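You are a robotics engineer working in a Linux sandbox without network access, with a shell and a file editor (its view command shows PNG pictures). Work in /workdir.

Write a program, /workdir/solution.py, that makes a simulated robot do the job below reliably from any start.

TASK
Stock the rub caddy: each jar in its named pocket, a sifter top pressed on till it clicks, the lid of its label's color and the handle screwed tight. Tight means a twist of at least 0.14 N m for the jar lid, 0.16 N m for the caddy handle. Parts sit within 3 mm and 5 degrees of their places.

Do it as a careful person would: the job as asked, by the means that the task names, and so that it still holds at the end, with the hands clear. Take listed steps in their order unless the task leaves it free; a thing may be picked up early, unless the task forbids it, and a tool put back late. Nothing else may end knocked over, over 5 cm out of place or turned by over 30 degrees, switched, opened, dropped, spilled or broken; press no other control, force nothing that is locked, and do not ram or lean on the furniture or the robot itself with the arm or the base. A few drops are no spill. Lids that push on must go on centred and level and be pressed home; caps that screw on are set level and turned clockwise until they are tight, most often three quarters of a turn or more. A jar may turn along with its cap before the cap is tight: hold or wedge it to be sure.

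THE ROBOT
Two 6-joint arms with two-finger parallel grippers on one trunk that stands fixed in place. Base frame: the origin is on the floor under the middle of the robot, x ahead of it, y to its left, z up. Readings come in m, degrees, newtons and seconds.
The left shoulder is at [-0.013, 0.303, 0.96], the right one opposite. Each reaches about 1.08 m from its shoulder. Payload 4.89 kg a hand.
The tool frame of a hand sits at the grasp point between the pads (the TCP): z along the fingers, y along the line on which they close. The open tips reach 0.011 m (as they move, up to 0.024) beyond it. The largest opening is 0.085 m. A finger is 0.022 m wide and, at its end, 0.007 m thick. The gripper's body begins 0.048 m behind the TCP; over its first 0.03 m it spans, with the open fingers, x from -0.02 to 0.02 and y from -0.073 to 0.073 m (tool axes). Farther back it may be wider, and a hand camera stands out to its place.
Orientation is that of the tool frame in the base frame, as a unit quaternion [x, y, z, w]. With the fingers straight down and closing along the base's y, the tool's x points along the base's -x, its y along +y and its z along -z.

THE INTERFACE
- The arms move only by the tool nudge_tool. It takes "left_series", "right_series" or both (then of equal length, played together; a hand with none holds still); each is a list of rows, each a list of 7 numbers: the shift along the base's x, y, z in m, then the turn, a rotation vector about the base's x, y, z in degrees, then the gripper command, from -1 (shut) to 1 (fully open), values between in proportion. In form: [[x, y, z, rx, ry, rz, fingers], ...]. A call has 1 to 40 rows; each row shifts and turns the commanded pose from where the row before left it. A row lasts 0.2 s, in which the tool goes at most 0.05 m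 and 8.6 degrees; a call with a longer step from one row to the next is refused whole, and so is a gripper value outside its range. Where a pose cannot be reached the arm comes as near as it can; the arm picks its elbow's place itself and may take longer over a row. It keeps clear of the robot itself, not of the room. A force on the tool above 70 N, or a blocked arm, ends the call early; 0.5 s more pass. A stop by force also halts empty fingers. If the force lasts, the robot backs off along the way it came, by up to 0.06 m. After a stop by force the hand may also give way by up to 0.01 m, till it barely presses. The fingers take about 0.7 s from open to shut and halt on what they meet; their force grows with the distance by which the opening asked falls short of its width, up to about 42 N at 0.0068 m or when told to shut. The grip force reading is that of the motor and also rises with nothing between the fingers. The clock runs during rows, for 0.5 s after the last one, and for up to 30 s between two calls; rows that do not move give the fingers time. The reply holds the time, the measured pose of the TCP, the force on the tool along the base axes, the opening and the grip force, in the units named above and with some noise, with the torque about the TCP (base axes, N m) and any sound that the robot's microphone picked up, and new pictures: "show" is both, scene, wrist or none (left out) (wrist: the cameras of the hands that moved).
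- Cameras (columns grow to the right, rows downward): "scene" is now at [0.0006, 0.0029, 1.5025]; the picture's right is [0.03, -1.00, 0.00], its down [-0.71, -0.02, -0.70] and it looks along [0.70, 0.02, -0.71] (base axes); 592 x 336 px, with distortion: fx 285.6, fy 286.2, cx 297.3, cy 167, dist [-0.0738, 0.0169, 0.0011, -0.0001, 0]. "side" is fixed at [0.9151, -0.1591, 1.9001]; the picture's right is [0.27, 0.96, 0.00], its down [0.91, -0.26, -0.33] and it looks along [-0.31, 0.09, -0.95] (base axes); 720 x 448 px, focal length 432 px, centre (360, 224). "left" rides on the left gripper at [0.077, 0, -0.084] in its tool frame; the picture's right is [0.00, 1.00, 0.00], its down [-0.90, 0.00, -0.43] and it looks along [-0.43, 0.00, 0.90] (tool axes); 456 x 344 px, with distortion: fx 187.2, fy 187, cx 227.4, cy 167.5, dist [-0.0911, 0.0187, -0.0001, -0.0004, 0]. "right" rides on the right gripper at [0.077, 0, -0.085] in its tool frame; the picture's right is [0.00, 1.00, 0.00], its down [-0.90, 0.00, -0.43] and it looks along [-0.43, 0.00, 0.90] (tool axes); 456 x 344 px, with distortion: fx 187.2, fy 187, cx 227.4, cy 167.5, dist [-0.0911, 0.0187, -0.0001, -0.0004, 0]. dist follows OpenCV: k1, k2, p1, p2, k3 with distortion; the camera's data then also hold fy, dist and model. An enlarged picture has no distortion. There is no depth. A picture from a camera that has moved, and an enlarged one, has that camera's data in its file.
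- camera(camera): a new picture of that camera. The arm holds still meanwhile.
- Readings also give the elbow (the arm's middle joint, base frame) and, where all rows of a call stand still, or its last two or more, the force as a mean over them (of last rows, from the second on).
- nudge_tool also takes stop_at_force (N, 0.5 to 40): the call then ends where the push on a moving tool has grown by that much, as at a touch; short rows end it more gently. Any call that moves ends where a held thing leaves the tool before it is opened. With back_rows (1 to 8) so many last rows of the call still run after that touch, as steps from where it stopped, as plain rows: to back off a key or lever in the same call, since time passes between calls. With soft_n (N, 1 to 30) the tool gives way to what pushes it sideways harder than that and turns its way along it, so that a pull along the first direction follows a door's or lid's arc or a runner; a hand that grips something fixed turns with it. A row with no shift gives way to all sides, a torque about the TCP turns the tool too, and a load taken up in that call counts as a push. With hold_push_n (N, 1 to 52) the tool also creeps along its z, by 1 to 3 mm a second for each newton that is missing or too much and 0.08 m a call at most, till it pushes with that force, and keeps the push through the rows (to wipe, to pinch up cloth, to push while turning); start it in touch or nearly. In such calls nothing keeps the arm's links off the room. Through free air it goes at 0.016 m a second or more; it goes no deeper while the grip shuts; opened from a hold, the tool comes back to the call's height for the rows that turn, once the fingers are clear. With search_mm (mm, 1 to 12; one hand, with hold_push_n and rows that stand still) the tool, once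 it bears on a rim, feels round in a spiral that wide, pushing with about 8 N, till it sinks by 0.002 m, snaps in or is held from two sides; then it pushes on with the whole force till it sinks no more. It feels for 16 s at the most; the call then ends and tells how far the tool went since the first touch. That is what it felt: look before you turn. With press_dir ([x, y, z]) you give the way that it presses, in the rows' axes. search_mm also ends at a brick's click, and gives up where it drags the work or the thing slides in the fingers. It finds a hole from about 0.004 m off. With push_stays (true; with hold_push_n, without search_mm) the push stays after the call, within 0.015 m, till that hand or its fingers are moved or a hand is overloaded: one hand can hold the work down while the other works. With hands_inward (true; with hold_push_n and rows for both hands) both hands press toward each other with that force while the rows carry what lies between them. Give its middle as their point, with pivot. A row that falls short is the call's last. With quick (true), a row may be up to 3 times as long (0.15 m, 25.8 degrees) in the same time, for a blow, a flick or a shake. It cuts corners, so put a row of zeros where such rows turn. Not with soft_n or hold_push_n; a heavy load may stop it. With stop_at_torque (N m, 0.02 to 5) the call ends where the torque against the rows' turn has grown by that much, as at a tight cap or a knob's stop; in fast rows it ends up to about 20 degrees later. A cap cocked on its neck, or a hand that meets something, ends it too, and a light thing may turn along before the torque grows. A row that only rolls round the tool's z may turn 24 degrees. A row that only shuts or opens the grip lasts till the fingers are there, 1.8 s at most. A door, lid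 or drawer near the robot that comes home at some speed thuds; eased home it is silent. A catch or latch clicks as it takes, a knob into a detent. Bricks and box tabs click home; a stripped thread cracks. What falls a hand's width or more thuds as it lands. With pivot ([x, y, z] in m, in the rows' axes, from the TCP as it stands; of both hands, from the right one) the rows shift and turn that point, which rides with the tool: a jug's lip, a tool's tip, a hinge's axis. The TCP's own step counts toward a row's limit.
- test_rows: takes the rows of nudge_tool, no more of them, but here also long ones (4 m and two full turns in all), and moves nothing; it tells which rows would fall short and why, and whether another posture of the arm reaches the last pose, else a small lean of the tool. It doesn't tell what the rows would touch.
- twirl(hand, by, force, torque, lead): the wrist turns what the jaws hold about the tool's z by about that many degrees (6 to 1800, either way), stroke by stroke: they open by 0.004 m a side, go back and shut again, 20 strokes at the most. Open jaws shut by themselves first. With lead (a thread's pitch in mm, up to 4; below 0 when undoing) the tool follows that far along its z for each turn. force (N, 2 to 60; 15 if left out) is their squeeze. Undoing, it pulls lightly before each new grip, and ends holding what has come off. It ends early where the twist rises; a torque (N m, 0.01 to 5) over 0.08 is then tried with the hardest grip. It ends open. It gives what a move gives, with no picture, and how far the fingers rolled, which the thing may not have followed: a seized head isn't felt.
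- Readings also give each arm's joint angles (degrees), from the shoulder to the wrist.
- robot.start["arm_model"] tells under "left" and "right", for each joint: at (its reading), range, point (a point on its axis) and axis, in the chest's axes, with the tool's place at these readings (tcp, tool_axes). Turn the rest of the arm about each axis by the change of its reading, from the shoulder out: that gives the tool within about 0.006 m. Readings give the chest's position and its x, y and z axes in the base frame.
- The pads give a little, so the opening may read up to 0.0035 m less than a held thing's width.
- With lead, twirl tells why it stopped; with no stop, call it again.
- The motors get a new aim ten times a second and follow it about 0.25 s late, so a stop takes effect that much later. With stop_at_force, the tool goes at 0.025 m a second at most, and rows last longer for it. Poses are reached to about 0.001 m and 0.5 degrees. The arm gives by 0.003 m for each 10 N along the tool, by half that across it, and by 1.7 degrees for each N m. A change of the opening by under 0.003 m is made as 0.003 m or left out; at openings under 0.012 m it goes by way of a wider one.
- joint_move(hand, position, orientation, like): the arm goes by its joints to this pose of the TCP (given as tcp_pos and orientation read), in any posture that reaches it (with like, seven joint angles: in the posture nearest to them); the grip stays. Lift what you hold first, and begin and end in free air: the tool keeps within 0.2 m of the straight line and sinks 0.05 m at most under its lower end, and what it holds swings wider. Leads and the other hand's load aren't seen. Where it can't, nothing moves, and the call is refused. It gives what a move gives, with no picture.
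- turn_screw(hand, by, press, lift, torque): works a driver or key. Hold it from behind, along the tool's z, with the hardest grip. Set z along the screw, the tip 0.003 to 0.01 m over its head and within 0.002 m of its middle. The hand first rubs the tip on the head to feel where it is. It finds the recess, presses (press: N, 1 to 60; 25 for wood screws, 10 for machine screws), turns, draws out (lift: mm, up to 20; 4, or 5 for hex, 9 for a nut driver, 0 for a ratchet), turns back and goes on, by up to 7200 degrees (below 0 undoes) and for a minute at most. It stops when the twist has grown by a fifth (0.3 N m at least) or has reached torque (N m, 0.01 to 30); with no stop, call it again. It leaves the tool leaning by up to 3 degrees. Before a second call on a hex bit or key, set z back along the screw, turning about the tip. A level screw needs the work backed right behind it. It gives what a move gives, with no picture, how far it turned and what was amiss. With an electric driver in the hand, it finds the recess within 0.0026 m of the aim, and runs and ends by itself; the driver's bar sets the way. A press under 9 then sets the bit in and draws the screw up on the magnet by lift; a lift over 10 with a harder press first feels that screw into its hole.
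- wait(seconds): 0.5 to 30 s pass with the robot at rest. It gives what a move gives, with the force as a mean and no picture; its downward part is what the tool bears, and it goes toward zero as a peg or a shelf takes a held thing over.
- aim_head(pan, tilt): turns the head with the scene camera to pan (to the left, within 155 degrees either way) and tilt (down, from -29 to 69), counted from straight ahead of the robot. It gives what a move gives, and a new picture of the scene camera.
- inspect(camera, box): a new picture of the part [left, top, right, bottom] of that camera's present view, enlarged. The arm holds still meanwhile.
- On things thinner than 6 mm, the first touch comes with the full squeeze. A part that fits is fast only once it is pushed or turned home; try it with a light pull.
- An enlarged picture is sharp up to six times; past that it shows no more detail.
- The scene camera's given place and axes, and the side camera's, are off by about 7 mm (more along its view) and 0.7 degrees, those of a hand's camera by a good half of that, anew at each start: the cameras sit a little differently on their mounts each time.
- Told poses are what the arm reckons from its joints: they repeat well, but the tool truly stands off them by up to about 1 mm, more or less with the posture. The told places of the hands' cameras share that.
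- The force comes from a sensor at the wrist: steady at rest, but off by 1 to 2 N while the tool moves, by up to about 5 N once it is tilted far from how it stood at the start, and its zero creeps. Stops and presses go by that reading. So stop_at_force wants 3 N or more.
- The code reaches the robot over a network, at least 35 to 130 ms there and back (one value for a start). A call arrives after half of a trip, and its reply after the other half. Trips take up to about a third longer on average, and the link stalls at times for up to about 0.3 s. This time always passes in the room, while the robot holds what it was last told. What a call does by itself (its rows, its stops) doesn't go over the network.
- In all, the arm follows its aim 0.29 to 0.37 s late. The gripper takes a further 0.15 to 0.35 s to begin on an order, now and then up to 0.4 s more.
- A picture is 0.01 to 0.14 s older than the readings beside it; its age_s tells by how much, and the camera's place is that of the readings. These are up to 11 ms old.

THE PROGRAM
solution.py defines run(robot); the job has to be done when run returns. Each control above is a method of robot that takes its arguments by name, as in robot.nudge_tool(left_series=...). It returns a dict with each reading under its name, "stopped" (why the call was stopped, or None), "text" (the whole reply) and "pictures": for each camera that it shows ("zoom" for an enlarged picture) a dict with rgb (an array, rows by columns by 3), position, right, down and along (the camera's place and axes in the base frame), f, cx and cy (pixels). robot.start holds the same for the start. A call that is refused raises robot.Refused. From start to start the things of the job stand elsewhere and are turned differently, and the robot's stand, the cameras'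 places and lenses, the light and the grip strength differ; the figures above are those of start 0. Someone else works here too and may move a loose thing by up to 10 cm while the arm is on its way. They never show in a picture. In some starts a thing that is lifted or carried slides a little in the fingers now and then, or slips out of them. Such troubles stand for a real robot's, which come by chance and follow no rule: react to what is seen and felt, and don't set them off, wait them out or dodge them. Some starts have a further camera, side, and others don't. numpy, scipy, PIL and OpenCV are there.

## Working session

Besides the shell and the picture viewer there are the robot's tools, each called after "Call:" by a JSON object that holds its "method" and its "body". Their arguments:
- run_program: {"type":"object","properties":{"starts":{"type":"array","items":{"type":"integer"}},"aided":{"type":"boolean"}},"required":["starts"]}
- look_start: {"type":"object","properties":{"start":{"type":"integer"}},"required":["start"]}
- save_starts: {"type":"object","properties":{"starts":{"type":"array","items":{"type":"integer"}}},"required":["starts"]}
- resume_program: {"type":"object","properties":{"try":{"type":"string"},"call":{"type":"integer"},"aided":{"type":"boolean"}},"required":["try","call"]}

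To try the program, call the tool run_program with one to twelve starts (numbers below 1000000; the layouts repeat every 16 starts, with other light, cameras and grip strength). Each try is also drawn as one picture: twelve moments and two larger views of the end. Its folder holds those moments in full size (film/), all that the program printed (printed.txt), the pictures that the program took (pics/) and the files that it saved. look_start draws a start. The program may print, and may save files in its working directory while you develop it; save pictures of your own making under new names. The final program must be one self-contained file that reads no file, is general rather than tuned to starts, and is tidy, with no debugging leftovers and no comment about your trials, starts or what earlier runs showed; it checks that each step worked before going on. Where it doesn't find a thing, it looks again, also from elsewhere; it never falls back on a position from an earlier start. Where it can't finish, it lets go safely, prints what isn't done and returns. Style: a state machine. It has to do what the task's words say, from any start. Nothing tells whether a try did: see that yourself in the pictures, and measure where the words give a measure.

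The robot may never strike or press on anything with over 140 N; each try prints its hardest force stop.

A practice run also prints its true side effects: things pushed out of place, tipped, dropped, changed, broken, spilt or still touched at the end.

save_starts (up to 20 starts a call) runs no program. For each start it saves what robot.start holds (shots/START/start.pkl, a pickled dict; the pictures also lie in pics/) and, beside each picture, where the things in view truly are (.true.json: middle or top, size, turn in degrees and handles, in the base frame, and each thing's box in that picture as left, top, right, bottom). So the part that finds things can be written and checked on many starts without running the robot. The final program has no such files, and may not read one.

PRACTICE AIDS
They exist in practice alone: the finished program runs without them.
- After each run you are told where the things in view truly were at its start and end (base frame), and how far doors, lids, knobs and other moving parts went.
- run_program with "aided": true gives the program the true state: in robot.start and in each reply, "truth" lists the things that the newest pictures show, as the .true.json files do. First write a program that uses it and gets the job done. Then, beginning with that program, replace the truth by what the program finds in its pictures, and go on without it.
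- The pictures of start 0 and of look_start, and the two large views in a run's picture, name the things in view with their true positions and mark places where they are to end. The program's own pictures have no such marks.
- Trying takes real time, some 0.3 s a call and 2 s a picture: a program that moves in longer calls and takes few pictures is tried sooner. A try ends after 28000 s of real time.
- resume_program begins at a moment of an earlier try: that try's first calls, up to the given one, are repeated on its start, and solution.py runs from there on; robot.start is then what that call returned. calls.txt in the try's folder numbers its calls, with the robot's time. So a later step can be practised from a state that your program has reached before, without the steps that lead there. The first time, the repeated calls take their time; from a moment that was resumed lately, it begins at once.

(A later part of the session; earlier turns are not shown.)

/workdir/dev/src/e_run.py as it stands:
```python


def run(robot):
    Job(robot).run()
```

```bash
cd /workdir/runs; grep -B1 -E "tighten" 041_start81203/trace.txt | head -40 | cut -c1-165; sed -n '/measure .*handle/,$p' 041_start4012/out.txt | cut -c1-150; awk '$2>715 && $2<790' 041_start4012/trace.txt | grep -E "insert|screw" | cut -c1-150
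```

```text
 276  398.2 r turn_to<screw          p [ 933.8 -191.8 1036.8] yaw   59.3 tilt  20.2 F [-0.1  0.7  0.4] T [-0.01 -0.02  0.  ] w 44.4 g 36 stopped in row 3 (right hand
 277  399.1 r turn_to<tighten<screw  p [ 934.  -192.1 1036.8] yaw   57.7 tilt  20.3 F [ 1.2 -0.4  0.8] T [-0.11 -0.04  0.24] w 44.4 g 36  
 278  400.0 r turn_to<tighten<screw  p [ 934.  -192.1 1036.8] yaw   55.4 tilt  20.2 F [ 1.3 -0.4  0.7] T [-0.04 -0.07  0.25] w 44.4 g 36  
 279  400.9 r turn_to<tighten<screw  p [ 934.  -191.9 1036.8] yaw   53.5 tilt  19.9 F [ 1.3 -0.2  0.6] T [-0.07  0.03  0.28] w 44.4 g 35  
 280  401.9 r turn_to<tighten<screw  p [ 934.  -192.  1036.8] yaw   51.3 tilt  19.9 F [ 0.8 -1.1 -0.2] T [ 0.02 -0.05  0.27] w 44.4 g 35  
 281  402.8 r turn_to<tighten<screw  p [ 932.7 -191.8 1036.9] yaw   49.9 tilt  19.9 F [ 1.5 -1.1  0.3] T [0.02 0.   0.55] w 44.4 g 36  
 282  404.3 r let_go<tighten<screw   p [ 932.6 -191.7 1036.9] yaw   48.9 tilt  19.9 F [-0.4  0.   0.2] T [-0.02 -0.03  0.01] w 51.2 g 0  
--
 325  503.6 r turn_to<screw          p [ 927.5 -114.9 1037.1] yaw  -15.7 tilt  20.4 F [ 0.3 -0.3  0.3] T [ 0.   -0.01 -0.01] w 43.5 g 36 stopped in row 28 (right han
 326  504.5 r turn_to<tighten<screw  p [ 928.  -115.  1037.1] yaw  -17.4 tilt  20.3 F [ 3.  -1.3  0.2] T [ 0.1  -0.22  0.23] w 43.5 g 35  
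 327  505.5 r turn_to<tighten<screw  p [ 927.4 -115.  1037.1] yaw  -19.3 tilt  20.1 F [ 3.1 -1.7 -0.3] T [-0.01 -0.22  0.27] w 43.5 g 36  
 328  506.5 r turn_to<tighten<screw  p [ 927.5 -115.  1037.1] yaw  -21.5 tilt  19.9 F [ 2.4 -2.2  0.3] T [ 0.02 -0.14  0.27] w 43.5 g 35  
 329  507.5 r turn_to<tighten<screw  p [ 926.6 -114.5 1037.1] yaw  -23.4 tilt  20.0 F [ 3.3 -2.7  0. ] T [ 0.   -0.18  0.25] w 43.5 g 36  
 330  508.4 r turn_to<tighten<screw  p [ 926.2 -114.4 1037.1] yaw  -24.8 tilt  20.1 F [ 2.4 -2.8  0.1] T [0.   0.03 0.52] w 43.5 g 35  
 331  509.9 r let_go<tighten<screw   p [ 926.1 -114.3 1037.1] yaw  -25.8 tilt  20.1 F [ 0.2 -0.2  0.1] T [0.   0.01 0.01] w 51.2 g 0  
--
 378  616.8 r turn_to<screw          p [ 916.1   -0.  1035.9] yaw   18.8 tilt  30.2 F [-0.1 -0.3  0.6] T [ 0.04 -0.11  0.  ] w 44.4 g 36 stopped in row 18 (right han
 379  617.7 r turn_to<tighten<screw  p [ 916.1    0.4 1035.9] yaw   17.0 tilt  30.2 F [ 0.1 -0.4  0.4] T [ 0.13 -0.08  0.21] w 44.4 g 36  
 380  618.6 r turn_to<tighten<screw  p [ 916.1    0.4 1035.9] yaw   15.3 tilt  30.2 F [ 0.1 -0.7 -0.2] T [-0.01 -0.03  0.19] w 44.4 g 35  
 381  619.5 r turn_to<tighten<screw  p [ 916.1    0.5 1035.9] yaw   13.1 tilt  30.2 F [-0.1 -0.8 -0.4] T [ 0.05 -0.01  0.26] w 44.4 g 36  
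 382  620.5 r turn_to<tighten<screw  p [ 916.1    0.5 1035.9] yaw   10.8 tilt  30.0 F [-0.5 -0.5  0. ] T [-0.01  0.03  0.22] w 44.4 g 36  
 383  621.4 r turn_to<tighten<screw  p [ 915.8    1.  1036.2] yaw    8.7 tilt  30.0 F [-0.7 -0.9  0. ] T [ 0.17 -0.14  0.24] w 44.4 g 36  
 384  622.3 r turn_to<tighten<screw  p [ 915.8    1.1 1036.2] yaw    6.8 tilt  30.0 F [-0.8 -1.3  0.1] T [ 0.03 -0.05  0.26] w 44.4 g 36  
 385  623.2 r turn_to<tighten<screw  p [ 916.1    1.2 1036.2] yaw    5.3 tilt  30.0 F [-0.2 -1.8  0.1] T [ 0.   -0.06  0.6 ] w 44.4 g 36  
 386  624.8 r let_go<tighten<screw   p [ 916.     1.3 1036.1] yaw    4.4 tilt  30.0 F [-0.7  0.   0.1] T [-0.02 -0.09 -0.01] w 51.2 g 0  
--
 425  726.0 l turn_to<screw          p [ 910.7   79.5 1036.5] yaw  -34.3 tilt  30.3 F [-1.9 -0.3  0.5] T [-0.05 -0.03  0.02] w 44.4 g 36 stopped in row 23 (left hand
 426  726.9 l turn_to<tighten<screw  p [ 911.3   79.5 1036.3] yaw  -36.0 tilt  30.2 F [-1.5  0.5  0.1] T [ 0.   -0.06  0.07] w 44.4 g 36  
 427  727.8 l turn_to<tighten<screw  p [ 911.2   79.4 1036.3] yaw  -37.6 tilt  30.2 F [-0.6  2.1 -0.1] T [ 0.05 -0.1   0.23] w 44.4 g 36  
 428  728.8 l turn_to<tighten<screw  p [ 911.6   79.  1036.4] yaw  -40.4 tilt  29.8 F [-0.2  2.7 -0.1] T [ 0.08 -0.24  0.27] w 44.4 g 36  
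 429  729.8 l turn_to<tighten<screw  p [ 911.5   79.3 1036.3] yaw  -42.6 tilt  30.0 F [1.1 1.6 0. ] T [ 0.08 -0.23  0.29] w 44.4 g 35  
 430  730.8 l turn_to<tighten<screw  p [ 911.8   79.7 1036.3] yaw  -44.4 tilt  29.9 F [-0.9 -0.1  0.1] T [ 0.02 -0.12  0.3 ] w 44.4 g 36  
 431  731.7 l turn_to<tighten<screw  p [ 911.8   79.7 1036.2] yaw  -46.3 tilt  29.9 F [-1.4  2.2  0. ] T [ 0.06 -0.11  0.31] w 44.4 g 36  
 432  732.6 l turn_to<tighten<screw  p [ 911.6   79.9 1036.2] yaw  -48.5 tilt  30.1 F [1.  2.1 0.4] T [ 0.19 -0.19  0.31] w 44.4 g 36  
 433  733.5 l turn_to<tighten<screw  p [ 912.1   80.  1036.5] yaw  -49.6 tilt  29.9 F [0.3 2.7 1.8] T [ 0.2  -0.2   0.69] w 44.4 g 36  
 434  735.1 l let_go<tighten<screw   p [ 911.6   79.3 1036.1] yaw  -51.2 tilt  30.0 F [-0.3 -0.2  0.2] T [ 0.02 -0.01  0.02] w 51.2 g 0  
--
 558  998.9 l turn_to<screw          p [ 912.6  -59.6 1075.1] yaw   11.1 tilt  44.9 F [-0.4 -0.2 -2.2] T [ 0.03 -0.36 -0.34] w 29.5 g 36 stopped in row 2 (left hand)
 559  999.8 l turn_to<tighten<screw  p [ 912.6  -59.5 1075.1] yaw   10.2 tilt  44.8 F [-1.6  0.1 -1.6] T [-0.05 -0.41  0.16] w 29.5 g 36  
 560 1001.7 l let_go<tighten<screw   p [ 912.6  -59.5 1075.2] yaw    9.7 tilt  44.8 F [-2.2  0.7 -2. ] T [-0.07 -0.38 -0.12] w 37.2 g 0  
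  e069 c430 measure 0.3s: handle  [ 645. -352.  924.] y118 p90.0 r0 s1.00 err [-0.6  0.7 -0.6] dy 0.0 tilt 90
  e070 c438 measure_grip 0.3s: handle  [ 916. -149.  974.] y-1 p-1.0 r0 s1.00 err [ 2.  -0.6 -0.7] dy 0.0 tilt 1 d [-0.2 -0.2  0.2]
  e071 c440 measure_caddy 0.4s: caddy  [ 924. -148.  909.] y88 p0.0 r0 s0.75 err [ 3.  -0.4 -1.3] dy -0.5 tilt 0
[  725 s] the handle: stopped 15.0 mm above its seat
  e072 c446 measure_grip 0.2s: handle  [ 916. -148.  973.] y-1 p-0.6 r0 s1.00 err [ 1.8 -0.9 -0.2] dy 0.0 tilt 1 d [ 0.1 -0.3 -0.2]
  e073 c448 measure_caddy 1.6s: caddy  [ 924. -149.  909.] y88 p0.0 r0 s0.81 err [ 2.7 -0.6 -1.4] dy -0.6 tilt 0
[  733 s] the handle: stopped 14.7 mm above its seat
  e074 c456 measure_grip 0.2s: handle  [ 917. -148.  974.] y-1 p1.0 r0 s1.00 err [ 1.9 -0.5 -0.4] dy 0.0 tilt 1 d [-0.   0.4 -0. ]
  e075 c458 measure_caddy 1.4s: caddy  [ 924. -149.  909.] y88 p0.0 r0 s0.72 err [ 2.8 -0.5 -1.2] dy -0.5 tilt 0
[  743 s] the handle: stopped 14.7 mm above its seat
  e076 c466 measure_grip 0.2s: handle  [ 916. -149.  974.] y-1 p0.5 r0 s1.00 err [ 0.6 -0.6 -0.9] dy 0.0 tilt 0 d [0.1 0.7 0. ]
  e077 c468 measure_caddy 1.8s: caddy  [ 924. -149.  909.] y88 p0.0 r0 s0.76 err [ 2.8 -0.5 -1.4] dy -0.6 tilt 0
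[  752 s] the handle: stopped 14.7 mm above its seat
  e078 c476 measure_grip 0.2s: handle  [ 917. -149.  974.] y-1 p-0.2 r0 s1.00 err [ 1.3 -0.3 -0.5] dy 0.0 tilt 0 d [ 0.  -0.5  0.1]
  e079 c478 measure_caddy 0.3s: caddy  [ 924. -148.  908.] y88 p0.0 r0 s0.74 err [ 2.8 -0.5 -1.6] dy -0.5 tilt 0
[  962 s] the handle: tight at 0.27 N m
  e080 c568 measure_seated 0.1s: handle  [ 916. -150.  946.] y88 p0.0 r0 s0.84 err [ 1.1 -1.2 -0.9] dy 0.0 tilt 0
[  964 s] the handle: done
[  971 s] the caddy is stocked
 441  723.6 r insert                 p [ 902.5 -147.8 1091.9] yaw   -1.3 tilt  46.1 F [ 1.1 -2.4 -0.7] T [0.32 0.13 0.23] w 29.9 g 37  
 442  725.1 r insert                 p [ 902.  -147.9 1088.1] yaw   -1.2 tilt  46.3 F [ 0.5 -2.  -0.1] T [0.28 0.03 0.2 ] w 29.9 g 37 stopped in row 5
 443  726.2 r insert                 p [ 902.2 -147.8 1095.4] yaw   -1.2 tilt  46.3 F [ 0.6 -2.8 -1.9] T [ 0.35 -0.03  0.27] w 29.9 g 37  
 449  730.0 r insert                 p [ 899.5 -147.2 1092.1] yaw   -1.2 tilt  46.3 F [ 0.8 -2.3 -0.9] T [0.3  0.07 0.21] w 29.9 g 37  
 450  730.9 r insert                 p [ 899.7 -147.4 1092.3] yaw   -1.2 tilt  46.7 F [ 0.9 -2.  -0.9] T [0.28 0.08 0.2 ] w 29.9 g 37  
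 451  731.8 r insert                 p [ 899.6 -147.7 1091. ] yaw   -1.2 tilt  46.7 F [ 1.  -1.5 -1.4] T [0.22 0.04 0.15] w 29.9 g 37  
 452  733.1 r insert                 p [ 900.  -147.8 1087.5] yaw   -1.3 tilt  46.6 F [ 1.2 -1.9 -1.8] T [0.25 0.03 0.16] w 29.9 g 37 stopped in row 4
 453  734.2 r insert                 p [ 899.9 -147.9 1095.7] yaw   -1.2 tilt  46.7 F [ 0.9 -2.1 -2.3] T [ 0.28 -0.07  0.2 ] w 29.9 g 36  
 459  738.9 r insert                 p [ 902.4 -146.2 1092.2] yaw   -1.3 tilt  45.5 F [ 1.  -2.  -1.4] T [0.28 0.04 0.18] w 29.9 g 37  
 460  740.7 r insert                 p [ 902.5 -146.3 1092.1] yaw   -1.3 tilt  45.7 F [ 0.5 -2.3 -1.2] T [0.3  0.02 0.2 ] w 29.9 g 37  
 461  741.6 r insert                 p [ 901.6 -146.9 1092.4] yaw   -0.8 tilt  45.2 F [ 1.8 -2.1 -1.3] T [0.28 0.14 0.18] w 29.9 g 37  
 462  743.1 r insert                 p [ 902.1 -146.1 1088. ] yaw   -1.0 tilt  45.5 F [ 0.6 -1.7 -0.1] T [0.25 0.01 0.17] w 29.9 g 37 stopped in row 5
 463  744.2 r insert                 p [ 901.9 -146.7 1095.8] yaw   -1.4 tilt  45.5 F [ 1.2 -1.6 -1.5] T [0.23 0.04 0.13] w 29.9 g 37  
 469  748.3 r insert                 p [ 903.7 -150.  1092.7] yaw   -1.3 tilt  45.0 F [ 0.7 -1.8 -1.6] T [ 0.25 -0.02  0.14] w 29.9 g 36  
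 470  749.2 r insert                 p [ 903.4 -149.9 1091.9] yaw   -1.4 tilt  45.1 F [ 1.2 -2.4 -1.5] T [0.31 0.03 0.22] w 29.9 g 36  
 471  750.0 r insert                 p [ 903.2 -149.9 1092.8] yaw   -1.3 tilt  45.0 F [ 0.2 -1.8 -1.8] T [ 0.25 -0.06  0.16] w 29.9 g 37  
 472  751.5 r insert                 p [ 903.2 -149.9 1088. ] yaw   -1.4 tilt  45.2 F [ 1.2 -1.8 -0.8] T [0.26 0.04 0.15] w 29.9 g 37 stopped in row 5
 473  752.6 r insert                 p [ 903.1 -149.9 1095.4] yaw   -1.3 tilt  45.2 F [ 1.3 -2.  -1.6] T [0.26 0.04 0.16] w 29.9 g 37  
 479  755.2 r insert                 p [ 901.5 -148.3 1091.9] yaw   -0.9 tilt  45.2 F [ 0.6 -1.5 -1.2] T [0.23 0.02 0.14] w 29.9 g 37  
 480  756.1 r insert                 p [ 901.5 -147.4 1091.9] yaw   -1.4 tilt  45.3 F [ 1.1 -1.5 -1.7] T [0.23 0.01 0.13] w 29.9 g 36  
 481  757.0 r insert                 p [ 901.5 -148.3 1092.8] yaw   -1.4 tilt  45.2 F [ 1.  -1.9 -0.9] T [0.27 0.09 0.17] w 29.9 g 37  
 482  759.1 r insert                 p [ 901.9 -148.3 1079.4] yaw   -0.9 tilt  45.5 F [ 1.6 -1.4  0.6] T [0.19 0.12 0.15] w 29.9 g 37 stopped in row 8
 483  761.9 r turn_to<screw          p [ 905.8 -139.7 1079.1] yaw  -47.9 tilt  45.3 F [-1.8 -5.1  7.2] T [-0.02  0.03  0.17] w 29.9 g 37  
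 484  762.8 r screw                  p [ 906.  -139.8 1079.1] yaw  -47.9 tilt  45.3 F [-2.6 -3.3  0.8] T [ 0.18 -0.09  0.19] w 29.9 g 37  
 485  764.1 r let_go<screw           p [ 907.  -139.5 1077.9] yaw  -48.1 tilt  45.1 F [ 1.1 -2.1 -2.3] T [ 0.12 -0.03  0.05] w 37.2 g 0  
 486  767.8 r screw                  p [ 907.2 -158.1 1075.7] yaw   52.2 tilt  44.9 F [ 0.4 -1.6  0.1] T [0.18 0.13 0.13] w 37.2 g 0  
 487  768.7 r screw                  p [ 908.3 -158.4 1074.8] yaw   52.2 tilt  44.9 F [ 0.7 -0.8 -0.3] T [0.13 0.12 0.09] w 37.2 g 0  
 488  770.2 r screw                  p [ 908.1 -156.7 1073.9] yaw   52.2 tilt  44.9 F [-1.2  0.8  0.9] T [0.16 0.14 0.12] w 29.3 g 36  
 489  777.9 r turn_to<screw          p [ 907.4 -140.6 1074.1] yaw  -50.0 tilt  45.4 F [ 0.9 -1.6  7.9] T [0.15 0.12 0.08] w 29.3 g 37  
 490  778.8 r screw                  p [ 907.4 -140.6 1074.1] yaw  -50.0 tilt  45.4 F [ 2.  -2.2  2.1] T [ 0.12 -0.03  0.11] w 29.3 g 37  
 491  780.4 r let_go<screw           p [ 908.3 -140.7 1071.9] yaw  -50.1 tilt  45.0 F [ 0.8 -2.  -1.5] T [0.16 0.   0.06] w 37.6 g 0  
 492  784.1 r screw                  p [ 907.  -158.1 1075.3] yaw   49.9 tilt  45.1 F [ 0.4 -0.9  0.5] T [0.09 0.14 0.1 ] w 37.2 g 0  
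 493  785.6 r screw                  p [ 906.7 -158.1 1075.3] yaw   49.8 tilt  45.1 F [-1.1 -0.2  0.5] T [0.2  0.14 0.18] w 29.7 g 37  
```

```bash
cd /workdir/dev && cat mk.sh && ls -la . src && diff <(cat src/a_head.py src/b_world.py src/c_see.py src/c_eyes.py src/d_job.py src/e_run.py) final_v2.py
```

```text
#!/bin/bash
# mk.sh tail [until] [hookfile]
cd /workdir/dev/src; cat a_head.py b_world.py c_see.py c_eyes.py d_job.py e_$1.py > /workdir/solution.py; cd /workdir
[ -n "$2" ] && sed -i "s/^UNTIL=1e9/UNTIL=$2/" solution.py
[ -n "$3" ] && sed -i "/#HOOK/r /workdir/dev/$3" solution.py
python -c "import solution" && wc -l solution.py; python -m pyflakes solution.py 2>/dev/null
.:
total 552
drwxr-xr-x 4 agent agent   4096 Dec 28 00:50 .
drwxr-xr-x 8 agent agent   4096 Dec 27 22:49 ..
-rw-r--r-- 1 agent agent 108297 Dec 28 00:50 _sol.py
-rw-r--r-- 1 agent agent   4346 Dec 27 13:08 base.py
-rw-r--r-- 1 agent agent   1101 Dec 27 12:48 cam.py
-rw-r--r-- 1 agent agent   1669 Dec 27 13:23 e1.py
-rw-r--r-- 1 agent agent   1187 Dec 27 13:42 e2.py
-rw-r--r-- 1 agent agent    428 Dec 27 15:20 ed.py
-rw-r--r-- 1 agent agent  22472 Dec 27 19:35 fallen.pkl
-rw-r--r-- 1 agent agent 108336 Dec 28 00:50 final_v2.py
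-rw-r--r-- 1 agent agent    362 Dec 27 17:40 h_cock.py
-rw-r--r-- 1 agent agent    946 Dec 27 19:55 h_drop.py
-rw-r--r-- 1 agent agent    959 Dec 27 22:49 h_drop2.py
-rw-r--r-- 1 agent agent   1521 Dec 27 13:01 k.py
-rw-r--r-- 1 agent agent   2816 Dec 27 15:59 lib.py
-rw-r--r-- 1 agent agent    848 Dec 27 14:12 logs.py
-rw-r--r-- 1 agent agent    564 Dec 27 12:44 lst.py
-rw-r--r-- 1 agent agent   1751 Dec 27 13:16 map.py
-rwxr-xr-x 1 agent agent    375 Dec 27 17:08 mk.sh
-rw-r--r-- 1 agent agent    552 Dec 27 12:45 mont.py
-rw-r--r-- 1 agent agent   1410 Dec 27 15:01 mounts.pkl
-rw-r--r-- 1 agent agent   1797 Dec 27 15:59 rp.py
-rw-r--r-- 1 agent agent  91480 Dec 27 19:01 safe_v1.py
drwxr-xr-x 2 agent agent   4096 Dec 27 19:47 src
drwxr-xr-x 2 agent agent   4096 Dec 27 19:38 src_v1
-rw-r--r-- 1 agent agent    875 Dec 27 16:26 st.py
-rw-r--r-- 1 agent agent   1106 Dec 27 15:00 t1.py
-rw-r--r-- 1 agent agent    490 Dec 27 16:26 t10.py
-rw-r--r-- 1 agent agent   1549 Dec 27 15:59 t11.py
-rw-r--r-- 1 agent agent   1216 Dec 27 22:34 t12.py
-rw-r--r-- 1 agent agent   1382 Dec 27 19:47 t12o.py
-rw-r--r-- 1 agent agent    609 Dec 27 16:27 t13.py
-rw-r--r-- 1 agent agent    843 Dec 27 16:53 t14.py
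-rw-r--r-- 1 agent agent    507 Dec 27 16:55 t15.py
-rw-r--r-- 1 agent agent   1187 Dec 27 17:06 t16.py
-rw-r--r-- 1 agent agent    610 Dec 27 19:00 t17.py
-rw-r--r-- 1 agent agent   1675 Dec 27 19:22 t18.py
-rw-r--r-- 1 agent agent   1335 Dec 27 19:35 t19.py
-rw-r--r-- 1 agent agent    877 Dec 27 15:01 t2.py
-rw-r--r-- 1 agent agent   1024 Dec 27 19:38 t20.py
-rw-r--r-- 1 agent agent   1885 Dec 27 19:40 t21.py
-rw-r--r-- 1 agent agent   2713 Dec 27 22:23 t22.py
-rw-r--r-- 1 agent agent   1334 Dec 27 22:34 t23.py
-rw-r--r-- 1 agent agent   1319 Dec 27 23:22 t24.py
-rw-r--r-- 1 agent agent    575 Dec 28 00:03 t25.py
-rw-r--r-- 1 agent agent    322 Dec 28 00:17 t26.py
-rw-r--r-- 1 agent agent   1595 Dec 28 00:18 t27.py
-rw-r--r-- 1 agent agent   1977 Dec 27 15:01 t3.py
-rw-r--r-- 1 agent agent   2121 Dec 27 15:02 t4.py
-rw-r--r-- 1 agent agent   1008 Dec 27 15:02 t5.py
-rw-r--r-- 1 agent agent   3809 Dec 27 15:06 t6.py
-rw-r--r-- 1 agent agent    867 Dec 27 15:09 t7.py
-rw-r--r-- 1 agent agent    406 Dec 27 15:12 t8.py
-rw-r--r-- 1 agent agent    598 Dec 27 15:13 t9.py
-rw-r--r-- 1 agent agent   2299 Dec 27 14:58 t_conv.py
-rw-r--r-- 1 agent agent   1603 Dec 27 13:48 t_plan.py
-rw-r--r-- 1 agent agent    886 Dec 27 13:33 t_reach.py
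-rw-r--r-- 1 agent agent    344 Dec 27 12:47 truth.py

src:
total 152
drwxr-xr-x 2 agent agent  4096 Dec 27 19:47 .
drwxr-xr-x 4 agent agent  4096 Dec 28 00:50 ..
-rw-r--r-- 1 agent agent 12747 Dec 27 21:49 a_head.py
-rw-r--r-- 1 agent agent 18670 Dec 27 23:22 b_world.py
-rw-r--r-- 1 agent agent 24856 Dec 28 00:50 c_eyes.py
-rw-r--r-- 1 agent agent 17204 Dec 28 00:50 c_see.py
-rw-r--r-- 1 agent agent  6421 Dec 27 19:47 c_truth.py
-rw-r--r-- 1 agent agent 35400 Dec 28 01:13 d_job.py
-rw-r--r-- 1 agent agent  4823 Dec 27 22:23 e_dev.py
-rw-r--r-- 1 agent agent    39 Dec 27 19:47 e_run.py
-rw-r--r-- 1 agent agent   999 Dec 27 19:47 e_x1.py
1420d1419
< PAD_GIVE = 0.0004                    # how far a light touch moves a held part in the pads
1425d1423
< TURN_PER_ROW = {"lid": 3.0, "handle": 5.0}       # slow enough for a late stop not to overtighten
1460d1457
<         self.farther = 0.0               # how much farther off its seat is than it looks
1780c1777
<         self.aims, self.farther, self.clicks, self.fast, self.fresh = 0, 0.0, hand.clicks, False, False
---
>         self.aims, self.clicks, self.fast, self.fresh = 0, hand.clicks, False, False
1850c1847
<         seat = self.goal.at + self.farther * ahead + AIM_SHIFTS[self.aims] @ np.array([ahead, heading(yaw + 90)])
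---
>         seat = self.goal.at + AIM_SHIFTS[self.aims] @ np.array([ahead, heading(yaw + 90)])
1871,1873d1867
<         if kind == "handle":
<             # The stud is seen at a slant: if its top is lower than it looked, it is farther off by about as much.
<             self.farther = float(np.clip(STUD_HEIGHT - PAD_GIVE - height, -0.002, 0.002))
1925c1919
<             if self.turn_to(seat, low + 8, angle=TURN_PER_ROW[self.step.kind], hold_push_n=PUSH, press_dir=DOWN, stop_at_torque=0.2):
---
>             if self.turn_to(seat, low + 8, angle=5.0, hold_push_n=PUSH, press_dir=DOWN, stop_at_torque=0.2):
```

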